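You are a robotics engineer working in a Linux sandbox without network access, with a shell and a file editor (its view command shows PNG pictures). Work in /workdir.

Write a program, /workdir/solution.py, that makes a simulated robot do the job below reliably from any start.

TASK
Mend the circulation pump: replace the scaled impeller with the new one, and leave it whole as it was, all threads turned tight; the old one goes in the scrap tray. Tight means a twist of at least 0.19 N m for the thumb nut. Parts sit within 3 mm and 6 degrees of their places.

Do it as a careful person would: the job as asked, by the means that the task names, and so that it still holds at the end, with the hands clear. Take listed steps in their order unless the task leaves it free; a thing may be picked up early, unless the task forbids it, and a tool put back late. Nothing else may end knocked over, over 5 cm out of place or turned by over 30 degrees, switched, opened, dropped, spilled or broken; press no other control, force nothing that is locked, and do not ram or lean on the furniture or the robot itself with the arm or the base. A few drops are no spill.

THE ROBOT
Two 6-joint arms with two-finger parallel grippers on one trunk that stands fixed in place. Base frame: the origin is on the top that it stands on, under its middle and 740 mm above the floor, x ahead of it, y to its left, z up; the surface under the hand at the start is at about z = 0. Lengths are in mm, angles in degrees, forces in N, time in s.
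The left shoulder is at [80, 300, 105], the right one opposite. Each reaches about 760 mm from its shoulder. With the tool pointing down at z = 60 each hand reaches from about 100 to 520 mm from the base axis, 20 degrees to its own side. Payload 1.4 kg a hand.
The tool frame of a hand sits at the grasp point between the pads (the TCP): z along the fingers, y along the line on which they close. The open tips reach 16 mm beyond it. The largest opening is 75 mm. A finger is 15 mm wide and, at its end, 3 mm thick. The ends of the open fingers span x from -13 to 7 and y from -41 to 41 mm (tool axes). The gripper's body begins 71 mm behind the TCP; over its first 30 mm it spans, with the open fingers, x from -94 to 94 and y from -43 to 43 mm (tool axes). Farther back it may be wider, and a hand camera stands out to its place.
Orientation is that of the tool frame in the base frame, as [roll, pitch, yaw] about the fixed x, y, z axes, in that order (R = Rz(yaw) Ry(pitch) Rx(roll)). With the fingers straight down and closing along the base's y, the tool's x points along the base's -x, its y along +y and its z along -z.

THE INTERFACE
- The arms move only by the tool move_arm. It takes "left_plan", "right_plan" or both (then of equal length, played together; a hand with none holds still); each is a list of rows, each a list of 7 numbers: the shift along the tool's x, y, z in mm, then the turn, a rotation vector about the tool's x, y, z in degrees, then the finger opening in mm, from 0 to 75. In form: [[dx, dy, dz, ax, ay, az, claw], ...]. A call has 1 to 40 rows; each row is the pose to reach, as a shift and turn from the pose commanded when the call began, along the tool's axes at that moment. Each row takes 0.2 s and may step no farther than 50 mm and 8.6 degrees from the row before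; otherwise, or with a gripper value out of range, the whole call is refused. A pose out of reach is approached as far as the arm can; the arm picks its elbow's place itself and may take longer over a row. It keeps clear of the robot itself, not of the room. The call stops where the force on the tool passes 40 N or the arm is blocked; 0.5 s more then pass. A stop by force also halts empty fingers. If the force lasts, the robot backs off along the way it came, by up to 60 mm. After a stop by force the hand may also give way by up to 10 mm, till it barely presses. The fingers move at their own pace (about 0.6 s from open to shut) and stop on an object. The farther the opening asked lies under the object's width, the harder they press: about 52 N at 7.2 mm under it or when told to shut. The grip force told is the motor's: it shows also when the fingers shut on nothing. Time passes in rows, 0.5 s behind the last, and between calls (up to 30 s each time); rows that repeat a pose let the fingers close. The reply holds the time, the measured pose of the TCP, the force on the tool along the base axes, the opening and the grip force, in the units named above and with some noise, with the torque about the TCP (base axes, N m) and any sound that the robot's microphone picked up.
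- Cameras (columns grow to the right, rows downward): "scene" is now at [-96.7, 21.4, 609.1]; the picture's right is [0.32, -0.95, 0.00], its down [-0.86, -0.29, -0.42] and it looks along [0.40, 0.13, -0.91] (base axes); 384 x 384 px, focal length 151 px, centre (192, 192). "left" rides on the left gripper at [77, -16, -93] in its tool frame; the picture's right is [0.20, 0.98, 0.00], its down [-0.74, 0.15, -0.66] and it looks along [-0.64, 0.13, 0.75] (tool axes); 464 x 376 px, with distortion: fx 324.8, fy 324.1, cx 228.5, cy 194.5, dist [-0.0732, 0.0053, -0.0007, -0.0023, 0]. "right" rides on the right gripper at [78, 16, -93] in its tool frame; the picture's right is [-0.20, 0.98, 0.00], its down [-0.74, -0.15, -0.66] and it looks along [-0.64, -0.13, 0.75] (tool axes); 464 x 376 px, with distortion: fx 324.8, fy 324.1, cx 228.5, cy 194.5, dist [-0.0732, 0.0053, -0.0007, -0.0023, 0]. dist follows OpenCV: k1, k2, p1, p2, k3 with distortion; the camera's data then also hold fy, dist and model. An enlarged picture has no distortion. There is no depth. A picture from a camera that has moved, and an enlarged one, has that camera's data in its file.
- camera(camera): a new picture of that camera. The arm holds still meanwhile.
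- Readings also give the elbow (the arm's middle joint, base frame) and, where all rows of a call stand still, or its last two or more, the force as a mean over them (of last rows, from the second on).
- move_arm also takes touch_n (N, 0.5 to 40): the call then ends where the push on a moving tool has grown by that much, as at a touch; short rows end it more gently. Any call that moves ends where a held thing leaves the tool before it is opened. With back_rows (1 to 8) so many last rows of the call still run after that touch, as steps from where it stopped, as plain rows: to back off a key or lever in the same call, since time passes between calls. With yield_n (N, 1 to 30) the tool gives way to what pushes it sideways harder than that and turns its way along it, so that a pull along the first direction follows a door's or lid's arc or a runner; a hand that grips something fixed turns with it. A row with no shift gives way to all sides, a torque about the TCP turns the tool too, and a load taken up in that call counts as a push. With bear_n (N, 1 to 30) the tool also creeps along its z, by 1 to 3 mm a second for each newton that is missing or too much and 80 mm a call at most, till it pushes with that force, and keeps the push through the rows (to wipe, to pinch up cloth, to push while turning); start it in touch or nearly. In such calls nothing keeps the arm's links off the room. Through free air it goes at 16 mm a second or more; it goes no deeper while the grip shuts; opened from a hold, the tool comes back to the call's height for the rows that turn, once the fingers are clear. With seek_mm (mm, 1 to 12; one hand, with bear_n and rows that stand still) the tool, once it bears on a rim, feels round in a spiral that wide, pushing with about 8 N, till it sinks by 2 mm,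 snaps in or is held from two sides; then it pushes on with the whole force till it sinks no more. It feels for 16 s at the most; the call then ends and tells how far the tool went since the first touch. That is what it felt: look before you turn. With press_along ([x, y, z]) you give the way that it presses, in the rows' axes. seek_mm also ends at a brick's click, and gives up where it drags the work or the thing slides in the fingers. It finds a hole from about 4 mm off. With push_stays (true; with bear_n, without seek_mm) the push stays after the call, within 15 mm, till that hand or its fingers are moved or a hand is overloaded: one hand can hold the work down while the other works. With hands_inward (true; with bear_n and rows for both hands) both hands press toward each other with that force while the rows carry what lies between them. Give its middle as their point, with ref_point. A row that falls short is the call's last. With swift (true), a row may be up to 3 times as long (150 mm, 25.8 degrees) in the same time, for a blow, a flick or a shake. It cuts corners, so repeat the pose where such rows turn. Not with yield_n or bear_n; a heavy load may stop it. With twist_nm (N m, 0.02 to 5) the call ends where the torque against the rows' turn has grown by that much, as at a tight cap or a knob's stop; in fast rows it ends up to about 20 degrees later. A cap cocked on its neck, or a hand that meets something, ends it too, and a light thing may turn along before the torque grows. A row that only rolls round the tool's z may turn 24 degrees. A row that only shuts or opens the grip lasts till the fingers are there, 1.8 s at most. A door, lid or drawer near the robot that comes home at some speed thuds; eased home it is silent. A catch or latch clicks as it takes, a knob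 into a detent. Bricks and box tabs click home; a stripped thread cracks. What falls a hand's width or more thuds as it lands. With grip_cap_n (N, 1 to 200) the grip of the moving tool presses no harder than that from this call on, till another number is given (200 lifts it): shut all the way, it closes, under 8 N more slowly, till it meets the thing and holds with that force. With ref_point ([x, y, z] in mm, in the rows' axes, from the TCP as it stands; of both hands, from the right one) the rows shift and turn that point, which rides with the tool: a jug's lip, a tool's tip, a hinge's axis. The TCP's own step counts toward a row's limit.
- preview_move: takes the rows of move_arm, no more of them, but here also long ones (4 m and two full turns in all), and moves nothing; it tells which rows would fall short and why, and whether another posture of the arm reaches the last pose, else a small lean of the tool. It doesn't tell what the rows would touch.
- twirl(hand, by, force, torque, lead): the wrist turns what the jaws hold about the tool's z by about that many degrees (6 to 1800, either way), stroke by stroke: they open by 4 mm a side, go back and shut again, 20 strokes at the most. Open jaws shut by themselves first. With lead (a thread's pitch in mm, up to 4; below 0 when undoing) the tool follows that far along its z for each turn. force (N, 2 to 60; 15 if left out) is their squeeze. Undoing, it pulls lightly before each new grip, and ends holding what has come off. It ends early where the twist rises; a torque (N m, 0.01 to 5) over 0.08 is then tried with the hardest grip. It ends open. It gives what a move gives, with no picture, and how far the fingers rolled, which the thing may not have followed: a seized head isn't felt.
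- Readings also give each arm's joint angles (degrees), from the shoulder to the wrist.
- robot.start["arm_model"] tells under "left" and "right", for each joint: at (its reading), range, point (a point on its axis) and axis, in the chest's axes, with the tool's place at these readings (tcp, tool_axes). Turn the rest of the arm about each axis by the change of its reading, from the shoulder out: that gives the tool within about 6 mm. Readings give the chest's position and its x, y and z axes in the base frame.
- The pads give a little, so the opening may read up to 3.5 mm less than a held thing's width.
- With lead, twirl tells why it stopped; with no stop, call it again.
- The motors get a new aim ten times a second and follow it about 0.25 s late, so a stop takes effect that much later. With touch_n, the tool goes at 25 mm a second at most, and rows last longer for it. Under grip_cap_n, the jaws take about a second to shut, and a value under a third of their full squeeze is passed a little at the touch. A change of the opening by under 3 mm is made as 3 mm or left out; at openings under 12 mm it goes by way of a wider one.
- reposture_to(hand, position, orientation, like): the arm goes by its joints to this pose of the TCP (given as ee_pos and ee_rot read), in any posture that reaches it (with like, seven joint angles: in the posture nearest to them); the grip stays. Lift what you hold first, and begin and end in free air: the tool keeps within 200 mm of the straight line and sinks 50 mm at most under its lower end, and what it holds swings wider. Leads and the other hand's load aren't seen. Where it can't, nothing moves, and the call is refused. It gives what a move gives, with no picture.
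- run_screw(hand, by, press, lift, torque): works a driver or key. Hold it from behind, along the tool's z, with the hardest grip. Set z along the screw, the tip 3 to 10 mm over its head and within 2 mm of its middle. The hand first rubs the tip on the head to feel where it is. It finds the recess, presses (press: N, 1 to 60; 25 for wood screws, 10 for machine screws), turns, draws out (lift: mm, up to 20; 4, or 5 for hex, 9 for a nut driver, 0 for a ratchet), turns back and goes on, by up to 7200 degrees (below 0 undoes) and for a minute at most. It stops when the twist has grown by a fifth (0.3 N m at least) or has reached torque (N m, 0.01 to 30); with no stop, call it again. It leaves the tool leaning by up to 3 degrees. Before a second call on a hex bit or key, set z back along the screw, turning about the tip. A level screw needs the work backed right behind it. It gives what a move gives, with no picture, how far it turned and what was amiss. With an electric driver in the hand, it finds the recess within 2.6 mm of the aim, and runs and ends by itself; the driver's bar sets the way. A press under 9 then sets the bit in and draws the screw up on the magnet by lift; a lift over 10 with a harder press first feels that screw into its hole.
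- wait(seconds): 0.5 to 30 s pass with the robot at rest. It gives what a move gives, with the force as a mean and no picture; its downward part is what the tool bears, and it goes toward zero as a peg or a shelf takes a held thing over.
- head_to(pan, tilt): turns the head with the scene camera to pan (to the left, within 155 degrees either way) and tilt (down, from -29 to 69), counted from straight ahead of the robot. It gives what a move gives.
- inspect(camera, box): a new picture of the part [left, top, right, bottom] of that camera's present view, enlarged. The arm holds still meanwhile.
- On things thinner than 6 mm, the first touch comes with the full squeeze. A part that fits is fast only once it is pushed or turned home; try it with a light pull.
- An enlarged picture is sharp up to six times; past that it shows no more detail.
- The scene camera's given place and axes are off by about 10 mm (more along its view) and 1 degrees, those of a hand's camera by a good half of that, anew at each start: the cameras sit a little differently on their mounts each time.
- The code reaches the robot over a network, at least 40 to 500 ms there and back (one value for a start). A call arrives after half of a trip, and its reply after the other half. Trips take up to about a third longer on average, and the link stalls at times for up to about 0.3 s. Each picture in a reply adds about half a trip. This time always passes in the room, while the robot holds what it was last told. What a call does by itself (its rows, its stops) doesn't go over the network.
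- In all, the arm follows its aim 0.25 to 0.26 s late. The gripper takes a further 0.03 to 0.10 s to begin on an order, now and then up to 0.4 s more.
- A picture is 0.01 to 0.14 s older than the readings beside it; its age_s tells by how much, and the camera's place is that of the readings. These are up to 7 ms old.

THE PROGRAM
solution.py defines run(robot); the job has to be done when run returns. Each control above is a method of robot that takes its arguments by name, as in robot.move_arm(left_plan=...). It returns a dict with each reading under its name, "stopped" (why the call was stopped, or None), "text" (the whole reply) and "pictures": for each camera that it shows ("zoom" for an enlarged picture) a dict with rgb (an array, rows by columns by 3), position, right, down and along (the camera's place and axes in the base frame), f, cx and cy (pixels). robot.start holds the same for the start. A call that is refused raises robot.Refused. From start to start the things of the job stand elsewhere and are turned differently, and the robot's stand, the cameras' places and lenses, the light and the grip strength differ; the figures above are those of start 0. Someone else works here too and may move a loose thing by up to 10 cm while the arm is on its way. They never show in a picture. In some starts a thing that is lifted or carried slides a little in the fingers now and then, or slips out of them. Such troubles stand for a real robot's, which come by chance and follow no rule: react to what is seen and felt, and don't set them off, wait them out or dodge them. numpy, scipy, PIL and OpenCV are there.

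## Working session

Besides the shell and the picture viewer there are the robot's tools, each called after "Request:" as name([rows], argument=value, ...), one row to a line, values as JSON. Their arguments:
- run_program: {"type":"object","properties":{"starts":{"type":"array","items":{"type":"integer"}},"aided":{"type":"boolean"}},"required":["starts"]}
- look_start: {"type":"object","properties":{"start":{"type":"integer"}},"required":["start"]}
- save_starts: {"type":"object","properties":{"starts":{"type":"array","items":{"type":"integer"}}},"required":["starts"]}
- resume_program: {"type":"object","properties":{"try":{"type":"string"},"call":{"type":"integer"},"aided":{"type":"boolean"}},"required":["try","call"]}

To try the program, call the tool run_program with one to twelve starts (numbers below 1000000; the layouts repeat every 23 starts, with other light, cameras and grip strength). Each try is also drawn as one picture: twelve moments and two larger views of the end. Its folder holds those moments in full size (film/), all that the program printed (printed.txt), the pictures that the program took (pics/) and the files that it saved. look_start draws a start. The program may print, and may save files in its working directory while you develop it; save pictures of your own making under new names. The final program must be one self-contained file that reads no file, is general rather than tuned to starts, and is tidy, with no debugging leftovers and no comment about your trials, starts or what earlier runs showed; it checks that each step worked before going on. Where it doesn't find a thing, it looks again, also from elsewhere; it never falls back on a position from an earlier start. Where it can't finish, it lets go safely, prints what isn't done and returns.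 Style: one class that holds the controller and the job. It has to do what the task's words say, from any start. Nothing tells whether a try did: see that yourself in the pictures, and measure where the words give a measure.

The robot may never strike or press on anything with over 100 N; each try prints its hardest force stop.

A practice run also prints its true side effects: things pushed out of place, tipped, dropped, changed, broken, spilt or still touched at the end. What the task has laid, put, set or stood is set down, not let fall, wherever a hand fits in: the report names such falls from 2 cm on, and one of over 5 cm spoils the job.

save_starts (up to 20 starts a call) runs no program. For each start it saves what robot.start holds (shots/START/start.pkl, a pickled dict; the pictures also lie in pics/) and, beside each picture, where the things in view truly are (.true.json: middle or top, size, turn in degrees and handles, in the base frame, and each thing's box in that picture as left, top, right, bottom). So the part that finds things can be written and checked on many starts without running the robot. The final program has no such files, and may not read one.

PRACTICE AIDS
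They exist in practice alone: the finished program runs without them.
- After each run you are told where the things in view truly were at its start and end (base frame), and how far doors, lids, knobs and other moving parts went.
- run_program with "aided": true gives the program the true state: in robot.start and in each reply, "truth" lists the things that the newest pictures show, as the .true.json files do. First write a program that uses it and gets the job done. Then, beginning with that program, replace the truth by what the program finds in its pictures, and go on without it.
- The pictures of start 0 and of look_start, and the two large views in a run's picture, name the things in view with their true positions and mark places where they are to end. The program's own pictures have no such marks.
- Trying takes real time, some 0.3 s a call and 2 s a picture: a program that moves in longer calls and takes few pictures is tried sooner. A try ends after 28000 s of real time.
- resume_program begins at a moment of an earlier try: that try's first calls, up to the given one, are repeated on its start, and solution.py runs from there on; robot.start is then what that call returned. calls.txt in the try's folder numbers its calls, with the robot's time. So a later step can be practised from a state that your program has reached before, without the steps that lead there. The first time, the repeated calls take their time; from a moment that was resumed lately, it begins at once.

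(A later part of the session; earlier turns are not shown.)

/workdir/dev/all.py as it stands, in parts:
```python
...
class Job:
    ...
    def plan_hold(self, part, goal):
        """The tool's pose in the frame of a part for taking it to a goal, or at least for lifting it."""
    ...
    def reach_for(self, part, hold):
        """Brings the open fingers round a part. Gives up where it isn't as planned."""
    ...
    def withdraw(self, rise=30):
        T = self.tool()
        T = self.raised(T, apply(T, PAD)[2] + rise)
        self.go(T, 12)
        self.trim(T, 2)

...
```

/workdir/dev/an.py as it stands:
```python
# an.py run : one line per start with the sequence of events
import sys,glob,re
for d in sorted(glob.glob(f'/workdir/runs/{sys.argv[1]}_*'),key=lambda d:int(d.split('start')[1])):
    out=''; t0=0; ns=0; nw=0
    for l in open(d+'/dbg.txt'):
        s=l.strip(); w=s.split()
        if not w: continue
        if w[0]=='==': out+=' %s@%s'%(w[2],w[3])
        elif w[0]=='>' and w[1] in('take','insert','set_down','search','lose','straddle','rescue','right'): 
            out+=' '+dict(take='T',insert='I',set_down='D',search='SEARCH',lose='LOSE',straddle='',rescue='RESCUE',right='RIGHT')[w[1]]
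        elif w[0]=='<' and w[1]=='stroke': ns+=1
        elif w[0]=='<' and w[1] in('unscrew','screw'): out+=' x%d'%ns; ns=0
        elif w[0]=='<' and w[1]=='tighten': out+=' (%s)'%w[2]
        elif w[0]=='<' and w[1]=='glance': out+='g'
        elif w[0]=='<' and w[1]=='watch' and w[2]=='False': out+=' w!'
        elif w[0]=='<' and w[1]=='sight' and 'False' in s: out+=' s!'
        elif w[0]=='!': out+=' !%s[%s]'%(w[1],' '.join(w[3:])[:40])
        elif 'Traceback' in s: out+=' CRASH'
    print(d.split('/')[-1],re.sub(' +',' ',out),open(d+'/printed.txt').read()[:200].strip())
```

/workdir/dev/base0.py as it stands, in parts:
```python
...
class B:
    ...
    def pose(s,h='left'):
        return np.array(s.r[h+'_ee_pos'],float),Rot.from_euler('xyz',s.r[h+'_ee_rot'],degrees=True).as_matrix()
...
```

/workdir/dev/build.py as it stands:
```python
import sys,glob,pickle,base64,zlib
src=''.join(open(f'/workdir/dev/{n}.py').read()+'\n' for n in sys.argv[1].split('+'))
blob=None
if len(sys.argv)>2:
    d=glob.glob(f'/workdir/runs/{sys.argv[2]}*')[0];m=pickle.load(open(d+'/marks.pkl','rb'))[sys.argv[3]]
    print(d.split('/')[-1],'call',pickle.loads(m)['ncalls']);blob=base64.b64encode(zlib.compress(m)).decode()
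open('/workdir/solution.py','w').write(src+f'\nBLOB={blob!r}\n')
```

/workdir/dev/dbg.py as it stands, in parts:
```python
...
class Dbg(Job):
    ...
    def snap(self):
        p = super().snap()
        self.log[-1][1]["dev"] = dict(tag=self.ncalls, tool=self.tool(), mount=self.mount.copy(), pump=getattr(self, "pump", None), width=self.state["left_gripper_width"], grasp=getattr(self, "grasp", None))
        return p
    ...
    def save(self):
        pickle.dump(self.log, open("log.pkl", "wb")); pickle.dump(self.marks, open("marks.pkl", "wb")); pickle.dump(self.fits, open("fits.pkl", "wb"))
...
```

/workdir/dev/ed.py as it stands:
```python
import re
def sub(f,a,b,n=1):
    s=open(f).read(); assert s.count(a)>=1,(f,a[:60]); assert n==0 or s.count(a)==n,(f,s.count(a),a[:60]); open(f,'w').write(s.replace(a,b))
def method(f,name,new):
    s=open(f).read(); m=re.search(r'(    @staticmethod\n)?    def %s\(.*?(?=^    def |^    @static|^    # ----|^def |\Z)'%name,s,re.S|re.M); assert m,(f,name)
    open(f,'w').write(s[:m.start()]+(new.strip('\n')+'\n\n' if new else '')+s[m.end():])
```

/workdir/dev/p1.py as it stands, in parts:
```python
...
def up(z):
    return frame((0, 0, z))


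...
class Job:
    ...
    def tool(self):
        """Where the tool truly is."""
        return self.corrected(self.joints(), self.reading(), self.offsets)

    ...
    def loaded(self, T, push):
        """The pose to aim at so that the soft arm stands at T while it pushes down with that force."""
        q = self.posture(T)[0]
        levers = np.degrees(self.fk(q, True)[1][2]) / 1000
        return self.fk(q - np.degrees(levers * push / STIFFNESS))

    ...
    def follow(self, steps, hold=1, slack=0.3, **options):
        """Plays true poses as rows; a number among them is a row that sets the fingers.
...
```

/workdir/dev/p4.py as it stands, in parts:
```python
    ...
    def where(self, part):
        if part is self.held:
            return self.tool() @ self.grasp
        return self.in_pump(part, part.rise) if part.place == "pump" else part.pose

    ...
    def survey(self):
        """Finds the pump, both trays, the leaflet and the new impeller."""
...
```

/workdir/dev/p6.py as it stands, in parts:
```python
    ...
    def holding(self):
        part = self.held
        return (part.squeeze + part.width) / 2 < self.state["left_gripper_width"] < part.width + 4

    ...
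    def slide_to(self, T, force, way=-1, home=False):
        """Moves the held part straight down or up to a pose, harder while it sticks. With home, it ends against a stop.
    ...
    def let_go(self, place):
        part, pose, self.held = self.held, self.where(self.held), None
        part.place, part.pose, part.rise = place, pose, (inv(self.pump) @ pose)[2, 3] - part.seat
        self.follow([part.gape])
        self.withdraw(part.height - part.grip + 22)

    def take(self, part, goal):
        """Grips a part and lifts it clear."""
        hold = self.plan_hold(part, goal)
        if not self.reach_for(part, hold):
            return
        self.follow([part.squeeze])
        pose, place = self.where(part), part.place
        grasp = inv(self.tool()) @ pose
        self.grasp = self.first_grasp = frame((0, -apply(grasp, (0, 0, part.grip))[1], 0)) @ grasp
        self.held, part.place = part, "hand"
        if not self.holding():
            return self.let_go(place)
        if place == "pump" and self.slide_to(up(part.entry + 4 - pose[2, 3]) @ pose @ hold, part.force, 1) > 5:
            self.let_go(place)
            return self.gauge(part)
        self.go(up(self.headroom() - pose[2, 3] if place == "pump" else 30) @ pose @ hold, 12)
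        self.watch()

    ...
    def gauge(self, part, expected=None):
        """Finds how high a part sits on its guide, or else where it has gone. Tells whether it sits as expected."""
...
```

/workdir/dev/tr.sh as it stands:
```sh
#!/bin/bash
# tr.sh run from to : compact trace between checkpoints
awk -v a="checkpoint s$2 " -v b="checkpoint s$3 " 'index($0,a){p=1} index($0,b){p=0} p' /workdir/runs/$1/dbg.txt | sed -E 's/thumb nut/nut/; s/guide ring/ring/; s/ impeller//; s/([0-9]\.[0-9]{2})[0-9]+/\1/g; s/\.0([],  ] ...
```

```bash
cd /workdir/dev; for s in 3 5 15 17 21; do echo "== $s"; ./tr.sh 020_start$s 6 11 | grep -v ' fit ' | grep -E "insert|feel_guide|slide_to|gauge|twists" | cut -c1-150 | grep -v "^ *>" ; done | head -150
```

```text
== 3
 < slide_to 4 0.02 r334 az-8 z110.4 s-1 t7 w15 F[-1.3,-0.7,-0.8]  [389,255,104] t1 y-162 err [-0.2 -3.3 -0.7]
 < feel_guide r334 az-8 z110.4 s-1 t7 w15 F[-1.3,-0.7,-0.8]  [389,255,104] t1 y-162 err [-0.1 -3.3 -0.8]
 < slide_to 4 0.97 r334 az-9 z104.4 s-0 t7 w15 F[-3.8,0.1,-1.2]  [389,251,98] t1 y-162 err [-0.8 -4.8 -0.8]
 < slide_to 32 -1.43 r334 az-9 z88.7 s-0 t7 w15 F[0.1,-0.1,2.1]  [389,251,82] t1 y-162 err [-0.6 -4.7 -0.5]
 < gauge new/pump 0 True r334 az-9 z112.9 s-0 t6 w36 F[-0.8,-0.6,-1.3]  [389,251,82] t1 y-162 err [-0.7 -4.5 -0.9] rise 0.0
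< insert r334 az-9 z112.9 s-0 t6 w36 F[-0.8,-0.6,-1.3]  [389,251,82] t1 y-162 err [-0.7 -4.5 -0.9] rise 0.0
 < slide_to 4 -0.13 r331 az-9 z90.2 s1 t0 w56.8 F[2,0,1.7]  [388,251,88] t0 y168 err [-1.2 -4.5 -0.3]
 < slide_to 8 -0.84 r330 az-9 z90.3 s1 t0 w56.8 F[-1.8,0.6,-0.8]  [387,251,88] t0 y168 err [-0.7 -4.1 -0.2]
 < gauge ring/pump 0 True r330 az-9 z119.2 s0 t0 w74.8 F[-0.6,-0.4,-0.9]  [388,251,88] t0 y168 err [-0.9 -3.8 0. ] rise 0.0
< insert r330 az-9 z119.2 s0 t0 w74.8 F[-0.6,-0.4,-0.9]  [388,251,88] t0 y168 err [-0.9 -3.8 0. ] rise 0.0
 < slide_to 4 -2.18 r332 az-9 z136.9 s75 t6 w30.4 F[2.4,0.2,0.2]  [388,251,127] t0 y167 err [-0.5 -4.9 0.1]
 < slide_to 8 0.00 r331 az-9 z115.8 s75 t6 w30.4 F[-4.4,0.7,-2.8]  [388,251,106] t0 y167 err [-0.9 -5.1 -0. ]
 < gauge cover/pump 0 True r331 az-9 z152.3 s75 t6 w56.4 F[-1.1,-0.5,-0.5]  [388,251,105] t0 y167 err [-0.2 -3.5 2.5] rise 0.0
< insert r331 az-9 z152.3 s75 t6 w56.4 F[-1.1,-0.5,-0.5]  [388,251,105] t0 y167 err [-0.2 -3.5 2.5] rise 0.0
 < slide_to 4 -1.11 r262 az-7 z121.6 s-2 t1 w24.8 F[3.3,0.1,1.3]  [322,271,121] t1 y78 err [-0.2 -4. -0.7]
 < feel_guide r262 az-7 z121.6 s-2 t1 w24.8 F[3.3,0.1,1.3]  [322,271,121] t1 y78 err [-1.1 -4. 0.4]
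 < slide_to 4 0.23 r263 az-8 z115.4 s-1 t1 w24.8 F[0.8,1.3,1.8]  [322,267,115] t0 y78 err [-1.1 -4.8 0.1]
 < slide_to 8 -0.37 r263 az-8 z115.5 s-1 t0 w24.8 F[1.6,0.7,0.9]  [322,267,115] t0 y78 err [-1.3 -4.5 0.2]
 < gauge nut/pump 6 True r262 az-8 z144 s-1 t1 w39.8 F[-0.9,1.8,-1.2]  [322,267,115] t0 y78 err [-1.5 -5.3 -0.2] rise 6.0
< insert r262 az-8 z144 s-1 t1 w39.8 F[-0.9,1.8,-1.2]  [322,267,115] t0 y78 err [-1.5 -5.3 -0.2] rise 6.0
 twists [(-0.07,34.8),(0.11,33.3),(0.23,31.7),(0.39,31.2),(0.36,33.3),(0.28,34.7),(0.22,34.4),(0.2,31.6),(0.37,31.4)]
< gauge nut/pump 0 True r262 az-8 z140.6 s1 t1 w40.4 F[-0.1,-0.5,-0.9]  [322,266,109] t0 y56 err [-1.5 -3.6 -0. ] rise 0.0
 < slide_to 4 -1.15 r395 az-9 z124 s43 t13 w24.6 F[0.5,-0.4,0.5]  [451,239,121] t1 y80 err [ 0.1 -2.9 0.7]
 < feel_guide r395 az-9 z124 s43 t13 w24.6 F[0.5,-0.4,0.5]  [451,239,121] t1 y80 err [-1. -3.9 1.8]
 < slide_to 4 0.54 r399 az-10 z117.9 s44 t12 w24.6 F[-1.7,1.2,0.1]  [455,236,115] t0 y81 err [-1.4 -5.3 1.7]
 < slide_to 8 -0.47 r400 az-10 z118.1 s44 t12 w24.6 F[2.6,0.4,0.6]  [455,236,115] t0 y80 err [-1.3 -5.9 1.8]
 < gauge nut/pump 6 True r400 az-10 z147.1 s44 t12 w39.6 F[-1.5,0.3,-1.4]  [455,236,115] t0 y80 err [-0.7 -4. 1. ] rise 6.0
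< insert r400 az-10 z147.1 s44 t12 w39.6 F[-1.5,0.3,-1.4]  [455,236,115] t0 y80 err [-0.7 -4. 1. ] rise 6.0
 twists [(-0.01,33.3),(0.39,33.3),(0.32,34.7),(0.24,34.8),(0.14,33.2),(0.28,31.5),(0.39,31.9),(0.4,33.7),(0.34,34.7)]
< gauge nut/pump 0 True r400 az-10 z140.3 s87 t7 w39.8 F[0.1,0.1,-0.2]  [455,236,109] t0 y60 err [-1. -4.9 0.7] rise 0.0
== 5
 < slide_to 4 -0.04 r299 az-22 z110.8 s-2 t0 w14.8 F[2.4,-0.4,1]  [332,183,104] t1 y-176 err [ 4.1 5.5 -0.2]
 < feel_guide r299 az-22 z110.8 s-2 t0 w14.8 F[2.4,-0.4,1]  [332,183,104] t1 y-176 err [ 4. 5.5 -0.2]
 < slide_to 4 2.20 r298 az-23 z105.7 s-0 t1 w14.8 F[-3.1,0,-1.3]  [329,180,99] t1 y-176 err [ 5.2 5.5 -0.3]
 < slide_to 32 -1.80 r299 az-23 z88.5 s-0 t0 w14.8 F[0.3,0,1.5]  [330,180,82] t0 y-176 err [ 4. 4.8 -0.5]
 < gauge new/pump 0 True r299 az-23 z115 s-0 t0 w35.6 F[-0.2,0.7,0]  [330,180,82] t0 y-176 err [ 3.9 5. -0.3] rise 0.0
< insert r299 az-23 z115 s-0 t0 w35.6 F[-0.2,0.7,0]  [330,180,82] t0 y-176 err [ 3.9 5. -0.3] rise 0.0
 < slide_to 4 0.91 r297 az-23 z92 s3 t0 w56.4 F[0.4,0.1,0.6]  [330,180,89] t0 y-164 err [ 4.6 6.1 -0.5]
 < slide_to 8 -1.09 r295 az-22 z90.9 s3 t0 w56.4 F[-0.5,-0.2,-0.6]  [329,181,88] t0 y-164 err [ 4.6 5.8 -0.7]
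 < gauge ring/pump 0 True r295 az-22 z118 s3 t1 w75.2 F[-2.6,1.2,-2.1]  [329,181,88] t0 y-164 err [ 5.2 5.2 -0.4] rise 0.0
< insert r295 az-22 z118 s3 t1 w75.2 F[-2.6,1.2,-2.1]  [329,181,88] t0 y-164 err [ 5.2 5.2 -0.4] rise 0.0
 < slide_to 4 0.83 r298 az-23 z139 s-55 t6 w31.2 F[-0.2,0,-1]  [330,179,130] t0 y-166 err [ 4.5 4.8 -0.4]
 < slide_to 8 -0.20 r298 az-23 z114.6 s-55 t6 w31.2 F[0.4,0.4,-0.4]  [330,180,106] t0 y-166 err [ 4.5 4.2 -0.8]
 < gauge cover/pump 0 True r297 az-23 z150.5 s-55 t6 w56 F[-0.2,0.7,-0.3]  [330,180,105] t0 y-166 err [4.3 4.9 0. ] rise 0.0
< insert r297 az-23 z150.5 s-55 t6 w56 F[-0.2,0.7,-0.3]  [330,180,105] t0 y-166 err [4.3 4.9 0. ] rise 0.0
 < slide_to 4 0.01 r358 az-16 z122 s-60 t6 w24.8 F[2.8,-1.3,2.7]  [401,195,121] t0 y73 err [4.3 7.4 0.4]
 < feel_guide r358 az-16 z122 s-60 t6 w24.8 F[2.8,-1.3,2.7]  [401,195,121] t0 y73 err [4.3 7.4 0.3]
 < slide_to 4 0.64 r353 az-16 z116 s-60 t5 w24.8 F[3,-0.7,1.1]  [396,197,115] t0 y73 err [3.7 5.5 0.4]
 < slide_to 8 -0.35 r353 az-16 z115.9 s-60 t6 w24.8 F[-1.9,0.7,-2.6]  [396,197,115] t0 y73 err [3.6 5.1 0.3]
 < gauge nut/pump 6 True r353 az-16 z145 s-60 t6 w40 F[-3.2,1,-2.2]  [396,197,115] t0 y73 err [ 4.1 5.2 -0.4] rise 6.0
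< insert r353 az-16 z145 s-60 t6 w40 F[-3.2,1,-2.2]  [396,197,115] t0 y73 err [ 4.1 5.2 -0.4] rise 6.0
 twists [(-0.02,33.2),(0.2,32.7),(0.38,33.1),(0.31,35.2),(0.26,35.3),(0.16,34.3),(0.26,32.4),(0.33,32.9),(0.32,35.2)]
< gauge nut/pump 0 True r354 az-16 z141.9 s-58 t3 w39.6 F[1.9,-0.6,0.3]  [396,198,109] t0 y55 err [4.1 5.6 0.4] rise 0.0
 < slide_to 4 -0.63 r246 az-31 z122.1 s-1 t0 w24.8 F[1.5,-1.4,0.7]  [267,167,122] t1 y114 err [ 4. 5.3 -0.2]
 < feel_guide r246 az-31 z122.1 s-1 t0 w24.8 F[1.5,-1.4,0.7]  [267,167,122] t1 y114 err [3.6 5.5 0.4]
 < slide_to 4 5.94 r249 az-33 z121.7 s0 t0 w24.8 F[-0.9,1.1,-0.9]  [265,161,121] t1 y114 err [3.9 4.4 0.9]
 < slide_to 4 0.19 r246 az-32 z115.4 s-0 t0 w24.8 F[0.7,-1.3,-0.2]  [264,163,115] t0 y114 err [3.7 5.7 0.7]
 < slide_to 8 -0.11 r246 az-32 z115.6 s-0 t0 w24.8 F[-3,1.4,-1.3]  [264,163,115] t0 y114 err [3.4 5.6 0.9]
 < gauge nut/pump 6 True r245 az-32 z145 s0 t0 w39.6 F[-0.8,-0.6,-0.2]  [264,163,115] t0 y114 err [4.6 4.5 0.7] rise 6.0
< insert r245 az-32 z145 s0 t0 w39.6 F[-0.8,-0.6,-0.2]  [264,163,115] t0 y114 err [4.6 4.5 0.7] rise 6.0
 twists [(-0.01,34.7),(0.09,32.9),(0.24,32.6),(0.37,33.5),(0.28,35.2),(0.2,35.3),(0.14,33.2),(0.2,32.1),(0.37,33.7)]
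< gauge nut/pump 0 True r245 az-32 z140.9 s2 t1 w39.6 F[-1.2,1.3,-0.9]  [264,163,109] t0 y94 err [4.4 4.5 0.8] rise 0.0
== 15
 < slide_to 4 1.03 r335 az-40 z110.8 s-1 t1 w14.9 F[0.6,0.1,0.7]  [333,88,105] t1 y-134 err [-15.2 -1. 0.5]
 < feel_guide r335 az-40 z110.8 s-1 t1 w14.9 F[0.6,0.1,0.7]  [333,88,105] t1 y-134 err [-14.4 -1.5 -0.5]
 < slide_to 4 2.12 r333 az-41 z105.2 s0 t1 w14.9 F[0.4,-1,1.2]  [328,85,99] t1 y-134 err [-14.6 -2. -0.1]
 < slide_to 32 -3.29 r333 az-40 z88 s1 t1 w14.9 F[-0.6,-1,0.4]  [328,84,82] t0 y-134 err [-14. -0.8 -0.2]
 < gauge new/pump 0 True r333 az-40 z116.1 s0 t1 w36 F[-0.6,0.8,-1.2]  [328,84,82] t0 y-134 err [-14.1 -0.5 -0.2] rise 0.0
< insert r333 az-40 z116.1 s0 t1 w36 F[-0.6,0.8,-1.2]  [328,84,82] t0 y-134 err [-14.1 -0.5 -0.2] rise 0.0
 < slide_to 4 -0.17 r334 az-41 z90.6 s-0 t1 w56.4 F[2.3,-1.3,1.7]  [328,84,88] t0 y-121 err [-15.1 -1.9 -0.8]
 < slide_to 8 -1.25 r333 az-41 z90.3 s-0 t1 w56.4 F[-1.1,0.7,-0.1]  [328,84,88] t0 y-121 err [-15.6 -1.2 -1.1]
 < gauge ring/pump 0 True r333 az-41 z117.1 s-0 t0 w74.9 F[-0.5,0.9,-0.6]  [328,84,88] t0 y-121 err [-14.9 -1. -0.8] rise 0.0
< insert r333 az-41 z117.1 s-0 t0 w74.9 F[-0.5,0.9,-0.6]  [328,84,88] t0 y-121 err [-14.9 -1. -0.8] rise 0.0
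 < slide_to 4 0.57 r334 az-41 z139.3 s16 t6 w31 F[2.1,0.1,0.2]  [328,83,130] t1 y-121 err [-13.4 -1. -0.2]
 < slide_to 8 -0.21 r334 az-41 z115.3 s16 t7 w31 F[-0.8,0.2,-1.9]  [328,84,106] t1 y-121 err [-13.8 -1.7 -0.2]
 < gauge cover/pump 0 True r335 az-41 z151.7 s16 t7 w55.8 F[-2,2.1,-1]  [328,84,105] t0 y-121 err [-14.1 -2.3 0.4] rise 0.0
< insert r335 az-41 z151.7 s16 t7 w55.8 F[-2,2.1,-1]  [328,84,105] t0 y-121 err [-14.1 -2.3 0.4] rise 0.0
 < slide_to 4 -1.18 r328 az-28 z122.1 s-1 t1 w24.4 F[2.3,-0.9,1.2]  [364,145,121] t1 y169 err [-13.9 -0.2 -0.5]
 < feel_guide r328 az-28 z122.1 s-1 t1 w24.4 F[2.3,-0.9,1.2]  [364,145,121] t1 y169 err [-14.8 0.2 0.6]
 < slide_to 4 0.78 r328 az-29 z116.2 s-0 t0 w24.4 F[2.4,-0.1,2.3]  [363,142,115] t0 y168 err [-15.6 -1.4 0.8]
 < slide_to 8 -0.46 r328 az-29 z115.9 s-0 t1 w24.4 F[-3.1,1.6,-2.6]  [363,142,115] t0 y168 err [-15.8 -0.6 0.5]
 < gauge nut/pump 6 True r328 az-29 z145.6 s-0 t1 w39.6 F[-2,1.8,-2.5]  [363,142,115] t0 y168 err [-13.8 -0.5 -0.9] rise 6.0
< insert r328 az-29 z145.6 s-0 t1 w39.6 F[-2,1.8,-2.5]  [363,142,115] t0 y168 err [-13.8 -0.5 -0.9] rise 6.0
 twists [(-0.04,38.9),(0.06,38.6),(0.17,38.9),(0.27,38.8),(0.25,38.7),(0.09,30.3),(0.24,28.6),(0.35,29.3),(0.36,29.9)]
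 twists [(-0.03,39.0),(0.1,30.1),(0.21,29.0),(0.37,29.9),(0.27,31.4),(0.22,31.1),(0.17,30.6),(0.2,28.9),(0.34,29.0)]
< gauge nut/pump 0 True r327 az-29 z140.9 s-3 t0 w39.6 F[-1.7,0.7,-0.9]  [361,144,109] t0 y151 err [-14. -0.3 -0.6] rise 0.0
 < slide_to 4 -1.09 r347 az-51 z122.8 s42 t1 w24.8 F[-1,0.9,-1.4]  [294,33,121] t1 y-154 err [-13.3 -2. 0.3]
 < feel_guide r347 az-51 z122.8 s42 t1 w24.8 F[-1,0.9,-1.4]  [294,33,121] t1 y-154 err [-14.2 -2. 1.4]
 < slide_to 4 0.41 r352 az-51 z116.7 s44 t1 w24.8 F[1.2,0.1,1]  [293,27,115] t0 y-152 err [-14.5 -2.4 1.3]
 < slide_to 8 -1.04 r352 az-51 z116.3 s44 t1 w24.8 F[-1.6,2.3,0.2]  [293,27,115] t0 y-152 err [-14.5 -2.4 0.9]
 < gauge nut/pump 6 True r351 az-52 z144.9 s44 t1 w39.9 F[-1.6,2.6,-1.1]  [293,27,115] t0 y-152 err [-13.8 -2.4 0.6] rise 6.0
< insert r351 az-52 z144.9 s44 t1 w39.9 F[-1.6,2.6,-1.1]  [293,27,115] t0 y-152 err [-13.8 -2.4 0.6] rise 6.0
 twists [(-0.01,30.0),(0.25,28.8),(0.38,29.5),(0.32,31.6),(0.32,32.0),(0.23,31.5),(0.15,29.2),(0.36,29.4),(0.34,30.5)]
< gauge nut/pump 0 True r353 az-51 z138 s26 t1 w39.6 F[0.8,-1.9,0.4]  [293,27,109] t0 y-168 err [-14. -1.8 0.9] rise 0.0
== 17
 < slide_to 4 -0.00 r186 az3 z110.7 s-1 t1 w14.8 F[-0.4,0.3,0.4]  [259,307,104] t1 y-146 err [-13.1 1.6 -1. ]
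 < feel_guide r186 az3 z110.7 s-1 t1 w14.8 F[-0.4,0.3,0.4]  [259,307,104] t1 y-146 err [-13.1 1.6 -1. ]
 < slide_to 4 4.93 r184 az1 z108.7 s1 t0 w14.8 F[0.1,0.9,-0.3]  [257,303,102] t1 y-146 err [-13.2 1.1 -1. ]
 < slide_to 4 4.97 r184 az1 z108.7 s1 t1 w14.8 F[-1,-0.1,-0.3]  [257,302,102] t1 y-146 err [-13.1 1.2 -1. ]
 < slide_to 4 6.85 r188 az1 z110.6 s0 t0 w14.8 F[-2.3,0.1,-1]  [260,302,104] t1 y-146 err [-12.3 1.7 -1.2]
 < slide_to 4 1.34 r184 az1 z105.1 s0 t1 w14.8 F[1.2,0.9,1.4]  [257,303,98] t1 y-146 err [-13.2 1.2 -0.7]
 < slide_to 32 -1.50 r184 az1 z89.1 s-0 t1 w14.8 F[1.5,-0.5,1.8]  [257,303,82] t1 y-146 err [-12.9 2.1 -0.6]
 < gauge new/pump 0 True r185 az1 z117.8 s-0 t1 w35.8 F[-1.5,0.7,-1]  [257,303,82] t1 y-146 err [-12.4 0.3 -1.2] rise 0.0
< insert r185 az1 z117.8 s-0 t1 w35.8 F[-1.5,0.7,-1]  [257,303,82] t1 y-146 err [-12.4 0.3 -1.2] rise 0.0
 < slide_to 4 -0.11 r185 az1 z92.8 s0 t1 w56.9 F[1,0.5,2.6]  [258,303,88] t1 y-113 err [-13.9 0.4 -0.8]
 < slide_to 8 -0.82 r185 az1 z92.7 s0 t1 w56.9 F[-0.6,-0.8,0.8]  [258,303,88] t0 y-113 err [-13.9 1.2 -0.9]
 < gauge ring/pump 0 True r185 az1 z118.5 s0 t1 w74.9 F[3.2,-0.1,1.6]  [258,303,88] t0 y-113 err [-13.5 1.5 -0.4] rise 0.0
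< insert r185 az1 z118.5 s0 t1 w74.9 F[3.2,-0.1,1.6]  [258,303,88] t0 y-113 err [-13.5 1.5 -0.4] rise 0.0
 < slide_to 4 -0.00 r184 az1 z138.8 s-30 t0 w30.8 F[1.1,0.1,0.2]  [258,302,129] t0 y-113 err [-13.6 0.7 -0.4]
 < slide_to 8 0.48 r183 az1 z116 s-30 t0 w30.8 F[1.5,-0.5,0.2]  [258,302,106] t0 y-113 err [-13.9 1.9 -0.2]
 < gauge cover/pump 0 True r184 az1 z150.1 s-30 t1 w55.8 F[-1.2,0.5,-0.9]  [257,302,105] t0 y-113 err [-13. 1.2 0. ] rise 0.0
< insert r184 az1 z150.1 s-30 t1 w55.8 F[-1.2,0.5,-0.9]  [257,302,105] t0 y-113 err [-13. 1.2 0. ] rise 0.0
 < slide_to 4 -1.00 r223 az19 z122.5 s-47 t0 w24.5 F[-1.1,-0.5,-1]  [287,369,121] t1 y104 err [-13.9 1.1 0.1]
 < feel_guide r223 az19 z122.5 s-47 t0 w24.5 F[-1.1,-0.5,-1]  [287,369,121] t1 y104 err [-14.8 1.3 1.1]
 < slide_to 4 0.58 r220 az18 z116.7 s-46 t0 w24.6 F[1.1,0.8,1.5]  [284,365,115] t0 y104 err [-14. 1.1 1.2]
 < slide_to 8 -0.43 r220 az18 z116.4 s-46 t1 w24.6 F[0.4,0.2,0]  [284,365,115] t0 y104 err [-14. 1.3 1. ]
 < gauge nut/pump 6 True r220 az18 z145.6 s-45 t1 w39.6 F[-1.3,0.3,-0.7]  [284,365,115] t0 y104 err [-12.9 0.4 0.4] rise 6.0
< insert r220 az18 z145.6 s-45 t1 w39.6 F[-1.3,0.3,-0.7]  [284,365,115] t0 y104 err [-12.9 0.4 0.4] rise 6.0
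 twists [(-0.07,33.4),(0.28,32.9),(0.36,34.9),(0.25,35.8),(0.2,35.3),(0.2,33.9),(0.31,32.9),(0.34,34.6),(0.25,36.0)]
< gauge nut/pump 0 True r220 az18 z140.6 s-38 t0 w39.9 F[-1.4,-0.5,-1.2]  [284,366,109] t0 y83 err [-12.7 0.7 0.2] rise 0.0
 < slide_to 4 -1.26 r167 az-18 z123.7 s4 t1 w24.8 F[0.3,-1.4,-0.9]  [232,246,121] t1 y162 err [-12.7 1.2 -0.2]
 < feel_guide r167 az-18 z123.7 s4 t1 w24.8 F[0.3,-1.4,-0.9]  [232,246,121] t1 y162 err [-13.8 1.3 1. ]
 < slide_to 4 0.42 r168 az-20 z117.7 s6 t1 w24.9 F[0.5,-1.1,1.4]  [231,240,115] t0 y161 err [-14. 1.2 1. ]
 < slide_to 8 0.02 r168 az-20 z117.8 s6 t1 w24.9 F[-0.5,0.1,0.6]  [231,240,115] t0 y161 err [-13.9 1.5 1.1]
 < gauge nut/pump 6 True r168 az-21 z145.3 s6 t1 w39.9 F[-0.3,1.6,-0.6]  [231,240,115] t0 y161 err [-13. 1.7 0.5] rise 6.0
< insert r168 az-21 z145.3 s6 t1 w39.9 F[-0.3,1.6,-0.6]  [231,240,115] t0 y161 err [-13. 1.7 0.5] rise 6.0
 twists [(0,33.6),(0.18,33.1),(0.4,32.9),(0.45,34.0),(0.31,36.2),(0.2,34.6),(0.17,33.0),(0.32,32.0),(0.36,34.0)]
< gauge nut/pump 0 True r165 az-19 z141.2 s2 t1 w39.8 F[-2.6,0.7,-1.2]  [229,242,109] t0 y140 err [-13.4 1.4 1. ] rise 0.0
== 21
 < slide_to 4 0.34 r359 az-21 z111.1 s-1 t6 w14.7 F[0.4,-1.4,0]  [387,167,104] t0 y-150 err [5.7 3.9 0.1]
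 < feel_guide r359 az-21 z111.1 s-1 t6 w14.7 F[0.4,-1.4,0]  [387,167,104] t0 y-150 err [ 6.1 3.8 -0.3]
 < slide_to 4 1.66 r359 az-22 z105.9 s0 t7 w14.7 F[-1.4,0.9,-0.3]  [386,163,99] t1 y-149 err [ 5.6 3.6 -0.5]
 < slide_to 32 -1.88 r359 az-22 z89.1 s0 t6 w14.7 F[2.5,-1.1,1.3]  [386,163,82] t0 y-150 err [ 5.9 2.7 -0.2]
 < gauge new/pump 0 True r360 az-22 z118.2 s0 t7 w35.8 F[-2.3,0.5,-0.1]  [386,163,82] t0 y-150 err [ 5.4 3. -0.6] rise 0.0
< insert r360 az-22 z118.2 s0 t7 w35.8 F[-2.3,0.5,-0.1]  [386,163,82] t0 y-150 err [ 5.4 3. -0.6] rise 0.0
 < slide_to 4 0.21 r358 az-22 z91.7 s0 t6 w56.6 F[-2.2,1.2,-0.7]  [386,162,88] t1 y-126 err [4.7 3.2 0.1]
 < slide_to 8 -0.21 r358 az-22 z91.7 s0 t6 w56.6 F[-0.2,1.2,-0.3]  [386,162,88] t0 y-126 err [5. 3.8 0.1]
 < gauge ring/pump 0 True r359 az-22 z119.5 s0 t6 w74.9 F[-1.2,0.7,-1.6]  [386,162,88] t0 y-126 err [ 5.2 3.7 -0.6] rise 0.0
< insert r359 az-22 z119.5 s0 t6 w74.9 F[-1.2,0.7,-1.6]  [386,162,88] t0 y-126 err [ 5.2 3.7 -0.6] rise 0.0
 < slide_to 4 -1.68 r356 az-22 z136.9 s-14 t12 w31 F[1.9,-0.9,-0.5]  [386,163,127] t0 y-126 err [4.7 3. 0.3]
 < slide_to 8 0.21 r356 az-22 z115.3 s-14 t13 w31 F[0.7,-0.7,-0.6]  [386,163,106] t0 y-126 err [ 5.2 4. -0.3]
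 < gauge cover/pump 0 True r357 az-22 z152 s-14 t13 w56 F[0.4,0.1,0.5]  [386,163,105] t0 y-126 err [ 5.9 3.6 -1. ] rise 0.0
< insert r357 az-22 z152 s-14 t13 w56 F[0.4,0.1,0.5]  [386,163,105] t0 y-126 err [ 5.9 3.6 -1. ] rise 0.0
 < slide_to 4 -0.20 r379 az-11 z123.7 s-30 t12 w24.6 F[0.1,0.4,-0.2]  [429,222,121] t0 y91 err [3.8 3.7 0.6]
 < feel_guide r379 az-11 z123.7 s-30 t12 w24.6 F[0.1,0.4,-0.2]  [429,222,121] t0 y91 err [3.6 3.8 0.8]
 < slide_to 4 0.49 r378 az-12 z117.6 s-29 t12 w24.6 F[1.4,0.5,0.1]  [427,218,115] t0 y92 err [3.4 2.5 0.7]
 < slide_to 8 -0.58 r378 az-12 z117.4 s-29 t12 w24.6 F[0.4,1.2,-1.4]  [427,218,115] t0 y92 err [3.5 2.4 0.5]
 < gauge nut/pump 6 True r378 az-12 z146.5 s-29 t13 w39.7 F[2.2,-0.7,0.7]  [427,218,115] t0 y92 err [3.2 3.5 0.2] rise 6.0
< insert r378 az-12 z146.5 s-29 t13 w39.7 F[2.2,-0.7,0.7]  [427,218,115] t0 y92 err [3.2 3.5 0.2] rise 6.0
```

```bash
cd /workdir/dev; cat > e13.py <<'E'
def run(robot):
    j=Dbg(robot)
    try:
        j.survey(); print('offsets',j.offsets,j.pump[:2,3])
        c=j.cover; hold=j.plan_hold(c,'bench'); print(j.reach_for(c,hold)); j.follow([c.squeeze]); T=j.tool()
        for F in range(4,37,4):
            j.follow([j.loaded(T,-F)],hold=3); j.snap(); t=j.truth['pump cover']
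            print(F,j.state['left_force'],round(j.tool()[2,3]-T[2,3],1),t['centre'],t['tilt'])
            if t['centre'][2]>108: break
        for F in range(F,-1,-4): j.follow([j.loaded(T,-F)])
        j.follow([c.gape]); j.withdraw()
    except Exception:
        import traceback; print('CRASH',traceback.format_exc()[-600:])
    finally: j.save()
E
python build.py p1+p2+p3+p4+p5+p6+p7+dbg+e13
```

```text
(no output)
```

Request:
run_program(starts=[13,4], aided=true)

```text
start 13: the program ran to its end; ended at 98 s after 63 calls; force stops 0; side effects: none; picture: runs/021_start13/film.png
truly, at the start (base frame, mm): pump motor middle [410.0, 163.0, 57.0], turned -120.0 degrees; new impeller middle [477.0, 357.0, 18.0], turned -135.0 degrees; pump cover middle [405.0, 165.0, 105.0], turned -120.0 degrees; thumb nut middle [439.0, 224.0, 109.0], turned -120.0 degrees; thumb nut middle [371.0, 107.0, 109.0], turned -120.0 degrees; scrap top [197.0, -42.0, 4.0], turned -140.0 degrees; parts tray middle [583.0, 336.0, 6.0], turned -135.0 degrees; scrap tray middle [197.0, -42.0, 13.0], turned -140.0 degrees; leaflet middle [555.0, -60.0, 133.0], turned -135.0 degrees
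truly, at the end (base frame, mm): pump motor middle [404.0, 164.0, 57.0], turned -120.0 degrees; new impeller middle [477.0, 357.0, 18.0], turned -135.0 degrees; pump cover middle [400.0, 167.0, 105.0], turned -120.0 degrees; thumb nut middle [434.0, 225.0, 109.0], turned -120.0 degrees; thumb nut middle [366.0, 108.0, 109.0], turned -120.0 degrees; scrap top [197.0, -42.0, 4.0], turned -140.0 degrees; scrap tray middle [197.0, -42.0, 13.0], turned -140.0 degrees; leaflet middle [555.0, -60.0, 133.0], turned -135.0 degrees; parts tray middle [583.0, 336.0, 6.0], turned -135.0 degrees
offsets [ 0.   -0.08  2.09  6.36 -0.95  1.  ] [406.84 164.55]
True
4 [1.4, -0.7, -3.1] 0.5 [405.0, 165.0, 105.0] 0
8 [3.0, -1.6, -5.3] 1.5 [405.0, 165.0, 105.0] 0
12 [1.4, 0.5, -9.4] 2.0 [405.0, 165.0, 105.0] 0
16 [1.3, -0.6, -13.4] 2.9 [405.0, 165.0, 105.0] 0
20 [2.6, -0.8, -15.0] 3.7 [405.0, 165.0, 105.0] 0
24 [2.3, -1.0, -17.3] 4.7 [405.0, 165.0, 105.0] 0
28 [2.6, -1.0, -18.4] 10.2 [404.0, 166.0, 111.0] 1

start 4: the program ran to its end; ended at 124 s after 68 calls; force stops 0; side effects: none; picture: runs/021_start4/film.png
truly, at the start (base frame, mm): pump motor middle [297.0, 275.0, 57.0], turned -136.0 degrees; new impeller middle [450.0, 411.0, 18.0], turned -133.0 degrees; pump cover middle [293.0, 278.0, 105.0], turned -136.0 degrees; thumb nut middle [342.0, 325.0, 109.0], turned -136.0 degrees; thumb nut middle [244.0, 231.0, 109.0], turned -136.0 degrees; scrap top [183.0, 67.0, 4.0], turned -44.0 degrees; parts tray middle [556.0, 393.0, 6.0], turned -133.0 degrees; scrap tray middle [183.0, 67.0, 13.0], turned -44.0 degrees; leaflet middle [520.0, -25.0, 133.0], turned -135.0 degrees
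truly, at the end (base frame, mm): pump motor middle [297.0, 275.0, 57.0], turned -136.0 degrees; new impeller middle [450.0, 411.0, 18.0], turned -133.0 degrees; pump cover middle [293.0, 278.0, 105.0], turned -136.0 degrees; thumb nut middle [342.0, 325.0, 109.0], turned -136.0 degrees; thumb nut middle [244.0, 231.0, 109.0], turned -136.0 degrees; scrap top [183.0, 67.0, 4.0], turned -44.0 degrees; scrap tray middle [183.0, 67.0, 13.0], turned -44.0 degrees; parts tray middle [556.0, 393.0, 6.0], turned -133.0 degrees; leaflet middle [520.0, -25.0, 133.0], turned -135.0 degrees
offsets [ 0.   -0.04 -0.22 -0.03 -0.87 -0.1 ] [294.43 278.39]
True
4 [0.1, 1.7, -3.7] 0.2 [293.0, 278.0, 105.0] 0
8 [1.3, 0.0, -5.9] 0.4 [293.0, 278.0, 105.0] 0
12 [2.1, 2.4, -8.4] 0.7 [293.0, 278.0, 105.0] 0
16 [0.3, 0.1, -12.2] 0.9 [293.0, 278.0, 105.0] 0
20 [1.1, 0.4, -13.7] 1.1 [293.0, 278.0, 105.0] 0
24 [0.0, 0.7, -19.1] 1.4 [293.0, 278.0, 106.0] 0
28 [0.6, 0.1, -19.5] 3.9 [293.0, 278.0, 108.0] 0
32 [1.2, -0.6, -19.6] 7.3 [293.0, 279.0, 111.0] 1
```

```bash
cd /workdir/dev; cat fz.py; for r in 017 019 020; do python fz.py $r | cut -c1-220; done; python an.py 021 | cut -c1-300; grep -h offsets ../runs/021_start13/dbg.txt
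```

```text
from sv import *
import re
for d in sorted(glob.glob(f'/workdir/runs/{sys.argv[1]}_*'),key=lambda d:int(d.split('start')[1])):
    L=pickle.load(open(d+'/log.pkl','rb')); ck={m[1]:int(m[2]) for m in re.finditer(r'checkpoint (s\d+) (\d+)',open(d+'/dbg.txt').read())}; s=d.split('/')[-1]
    ks=list(ck)+['end']; ck['end']=10**9
    for a,b in zip(ks,ks[1:]):
        F=np.array([r['left_force'] for _,r in L if ck[a]<r['n']<=ck[b] and 'left_force' in r])
        if len(F): s+=' %s %.0f/%.0f/%.0f'%(a,F[:,2].min(),F[:,2].max(),norm(F[:,:2],axis=1).max())
    P=np.array([t['centre']+[t['tilt']] for _,r in L for t in r.get('truth',[]) if t['name']=='pump motor'])
    print(s,'| pump',np.ptp(P,axis=0))
017_start0 s0 -2/1/3 s1 -2/5/5 s2 -4/5/5 s3 -3/6/4 s4 -1/6/3 s5 -15/6/5 s6 -2/28/3 s7 -2/2/3 s8 -4/4/5 s9 -2/7/4 s10 -3/4/5 | pump [1. 2. 0. 0.]
017_start7 s0 -2/2/3 s1 -4/7/3 s2 -2/6/5 s3 -2/7/2 s4 -2/10/3 s5 -11/8/4 s6 -2/20/2 s7 -2/4/3 s8 -3/5/5 s9 -2/6/5 s10 -2/6/5 | pump [2. 1. 0. 0.]
017_start9 s0 -3/2/3 s1 -4/6/5 s2 -3/6/5 s3 -3/4/3 s4 -2/9/4 s5 -11/6/11 s6 -2/16/5 s7 -2/6/4 s8 -4/6/8 s9 -2/6/5 s10 -3/7/6 | pump [2. 1. 0. 0.]
017_start14 s0 -2/1/5 s1 -3/6/7 s2 -4/7/4 s3 -2/6/3 s4 -3/6/7 s5 -10/5/4 s6 -15/30/8 s7 -2/5/8 s8 -4/5/3 s9 -3/7/7 s10 -3/7/4 | pump [1. 0. 0. 0.]
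017_start16 s0 -3/3/3 s1 -2/5/4 s2 -4/5/4 s3 -5/5/4 s4 -2/5/4 s5 -10/6/4 s6 -13/18/5 s7 -2/6/2 s8 -2/7/5 s9 -4/6/5 | pump [0. 1. 0. 0.]
017_start20 s0 -3/3/6 s1 -4/7/10 s2 -3/7/6 s3 -5/3/6 s4 -4/8/6 s5 -12/4/3 s6 -3/18/6 s7 -3/2/6 s8 -3/3/6 s9 -6/6/9 s10 -4/10/7 | pump [0. 0. 0. 0.]
019_start1 s0 -2/1/3 s1 -3/6/5 s2 -4/6/7 s3 -5/6/5 s4 -3/5/4 s5 -13/5/7 s6 -2/18/8 s7 -2/5/6 s8 -3/5/5 s9 -4/7/6 s10 -3/6/8 s11 -1/2/3 | pump [0. 0. 0. 0.]
019_start2 s0 -3/1/3 s1 -2/5/5 s2 -2/6/4 s3 -3/6/3 s4 -1/7/3 s5 -14/7/5 s6 -3/22/5 s7 -2/8/3 s8 -3/8/4 s9 -3/10/6 s10 -3/7/6 s11 -2/1/3 | pump [0. 1. 0. 0.]
019_start3 s0 -1/2/3 s1 -3/5/5 s2 -3/5/8 s3 -3/6/5 s4 -2/6/2 s5 -16/6/4 s6 -2/19/8 s7 -2/7/5 s8 -3/7/4 s9 -4/9/7 | pump [0. 0. 0. 0.]
019_start4 s0 -2/0/2 s1 -2/7/4 s2 -3/6/6 s3 -3/5/4 s4 -3/6/5 s5 -11/7/3 s6 -2/18/7 s7 -2/7/3 s8 -2/11/4 s9 -3/7/5 s10 -3/10/5 s11 -1/1/1 | pump [0. 1. 0. 0.]
019_start5 s0 -3/2/5 s1 -3/6/7 s2 -3/6/5 s3 -4/7/4 s4 -2/7/5 s5 -16/6/4 s6 -1/18/4 s7 -2/6/4 s8 -4/9/5 s9 -2/8/6 s10 -2/2/3 | pump [0. 1. 0. 0.]
019_start6 s0 -2/2/5 s1 -4/7/8 s2 -4/8/8 s3 -4/7/6 s4 -2/5/5 s5 -14/7/7 s6 -2/19/7 s7 -2/6/3 s8 -3/11/7 s9 -3/7/10 s10 -5/9/9 s11 -2/1/2 | pump [0. 0. 0. 0.]
019_start8 s0 -2/2/2 s1 -3/4/8 s2 -2/7/4 s3 -2/7/3 s4 -2/5/4 s5 -13/8/4 s6 -2/19/3 s7 -2/9/3 s8 -3/8/4 s9 -3/9/7 s10 -3/8/7 s11 -3/1/5 | pump [0. 1. 0. 0.]
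019_start10 s0 -2/3/4 s1 -3/7/6 s2 -3/5/5 s3 -3/7/3 s4 -2/6/5 s5 -10/8/4 s6 -2/16/7 s7 -1/7/3 s8 -2/9/5 s9 -4/7/6 s10 -3/9/7 s11 -0/0/2 | pump [0. 0. 0. 0.]
019_start11 s0 -3/2/7 s1 -3/7/7 s2 -5/10/8 s3 -2/4/4 s4 -2/6/6 s5 -13/7/7 s6 -5/17/10 s7 -2/8/7 s8 -3/5/7 s9 -4/6/6 s10 -3/8/8 s11 1/3/4 | pump [2. 0. 0. 0.]
019_start12 s0 -4/5/7 s1 -2/4/4 s2 -2/5/5 s3 -4/4/3 s4 -2/6/4 s5 -16/7/7 s6 -2/20/7 s7 -3/10/4 s8 -2/9/3 s9 -2/7/6 s10 -3/6/7 s11 -3/1/6 | pump [2. 0. 0. 0.]
019_start16 s0 -3/2/4 s1 -3/6/6 s2 -2/7/4 s3 -2/7/3 s4 -1/4/2 s5 -10/5/4 s6 -2/20/4 s7 -2/8/2 s8 -2/10/7 s9 -3/10/9 s10 -3/12/4 s11 -4/1/3 | pump [0. 0. 0. 0.]
019_start22 s0 -3/1/4 s1 -2/7/5 s2 -3/3/8 s3 -2/5/3 s4 -3/7/5 s5 -16/6/7 s6 -1/14/5 s7 -2/9/3 s8 -2/7/3 s9 -3/11/4 s10 -12/8/7 s11 -2/1/3 | pump [0. 1. 0. 0.]
020_start3 s0 -4/2/6 s1 -2/6/4 s2 -3/7/7 s3 -2/6/4 s4 -2/7/6 s5 -14/6/5 s6 -3/21/6 s7 -3/9/4 s8 -3/10/5 s9 -3/9/4 s10 -5/8/8 s11 -1/1/2 | pump [0. 0. 0. 0.]
020_start5 s0 -4/2/7 s1 -2/9/5 s2 -3/7/4 s3 -4/3/5 s4 -1/7/2 s5 -17/7/5 s6 -3/22/10 s7 -2/6/4 s8 -2/9/4 s9 -3/7/6 s10 -2/9/5 s11 -3/2/4 | pump [0. 1. 0. 0.]
020_start13 s0 -6/1/7 s1 -7/0/9 | pump [0. 0. 0. 0.]
020_start15 s0 -4/2/5 s1 -3/6/7 s2 -4/7/7 s3 -3/3/5 s4 -3/5/6 s5 -13/4/12 s6 -2/22/5 s7 -2/8/7 s8 -2/6/3 s9 -3/9/6 s10 -3/7/7 s11 -2/4/8 | pump [0. 1. 0. 0.]
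020_start17 s0 -2/1/2 s1 -3/7/6 s2 -2/7/4 s3 -3/7/2 s4 -3/4/10 s5 -16/6/6 s6 -4/21/5 s7 -2/10/10 s8 -2/7/3 s9 -2/10/4 s10 -3/10/4 s11 -1/2/3 | pump [2. 1. 0. 0.]
020_start21 s0 -5/2/7 s1 -3/6/6 s2 -4/6/6 s3 -4/6/7 s4 -2/6/5 s5 -14/7/6 s6 -3/20/6 s7 -2/7/3 s8 -2/7/6 s9 -3/8/7 s10 -4/8/6 s11 -1/1/1 | pump [1. 1. 0. 0.]
021_start4 gg offsets [ 0.   -0.04 -0.22 -0.03 -0.87 -0.1 ] [294.43 278.39]
True
4 [0.1, 1.7, -3.7] 0.2 [293.0, 278.0, 105.0] 0
8 [1.3, 0.0, -5.9] 0.4 [293.0, 278.0, 105.0] 0
12 [2.1, 2.4, -8.4] 0.7 [293.0, 278.0,
021_start13 gg offsets [ 0.   -0.08  2.09  6.36 -0.95  1.  ] [406.84 164.55]
True
4 [1.4, -0.7, -3.1] 0.5 [405.0, 165.0, 105.0] 0
8 [3.0, -1.6, -5.3] 1.5 [405.0, 165.0, 105.0] 0
12 [1.4, 0.5, -9.4] 2.0 [405.0, 165.0
   offsets [-0.    0.65  1.21  5.08 -1.2   0.19] [406.85 160.14]
   offsets [ 0.    0.56  1.24  5.78 -1.18 -0.92] [406.38 160.42]
   offsets [-0.    0.3   1.56  6.11 -0.97  1.53] [407.34 163.59]
   offsets [-0.    0.2   1.7   6.21 -0.94  1.4 ] [407.31 164.29]
   offsets [ 0.    0.22  1.68  6.27 -0.94  1.56] [407.19 164.42]
   offsets [-0.   -0.01  1.98  6.3  -1.    0.8 ] [406.75 164.18]
   offsets [ 0.   -0.21  2.25  6.29 -1.    0.64] [406.6  164.34]
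   offsets [ 0.   -0.08  2.09  6.36 -0.95  1.  ] [406.84 164.55]
```

```bash
cd /workdir/dev; python - <<'E'
from ed import *
sub('p6.py','''        if place == "pump" and self.slide_to(up(part.entry + 4 - pose[2, 3]) @ pose @ hold, part.force, 1) > 5:
            self.let_go(place)
            return self.gauge(part)
''','''        if place == "pump":
            self.slide_to(up(part.entry + 4 - pose[2, 3]) @ pose @ hold, part.force, 1)
            if self.holding() and self.where(part)[2, 3] < part.entry - 1.5:
                self.let_go(place)
                return self.gauge(part)
''')
E
python build.py p1+p2+p3+p4+p5+p6+p7+dbg+e11
```

```text
(no output)
```

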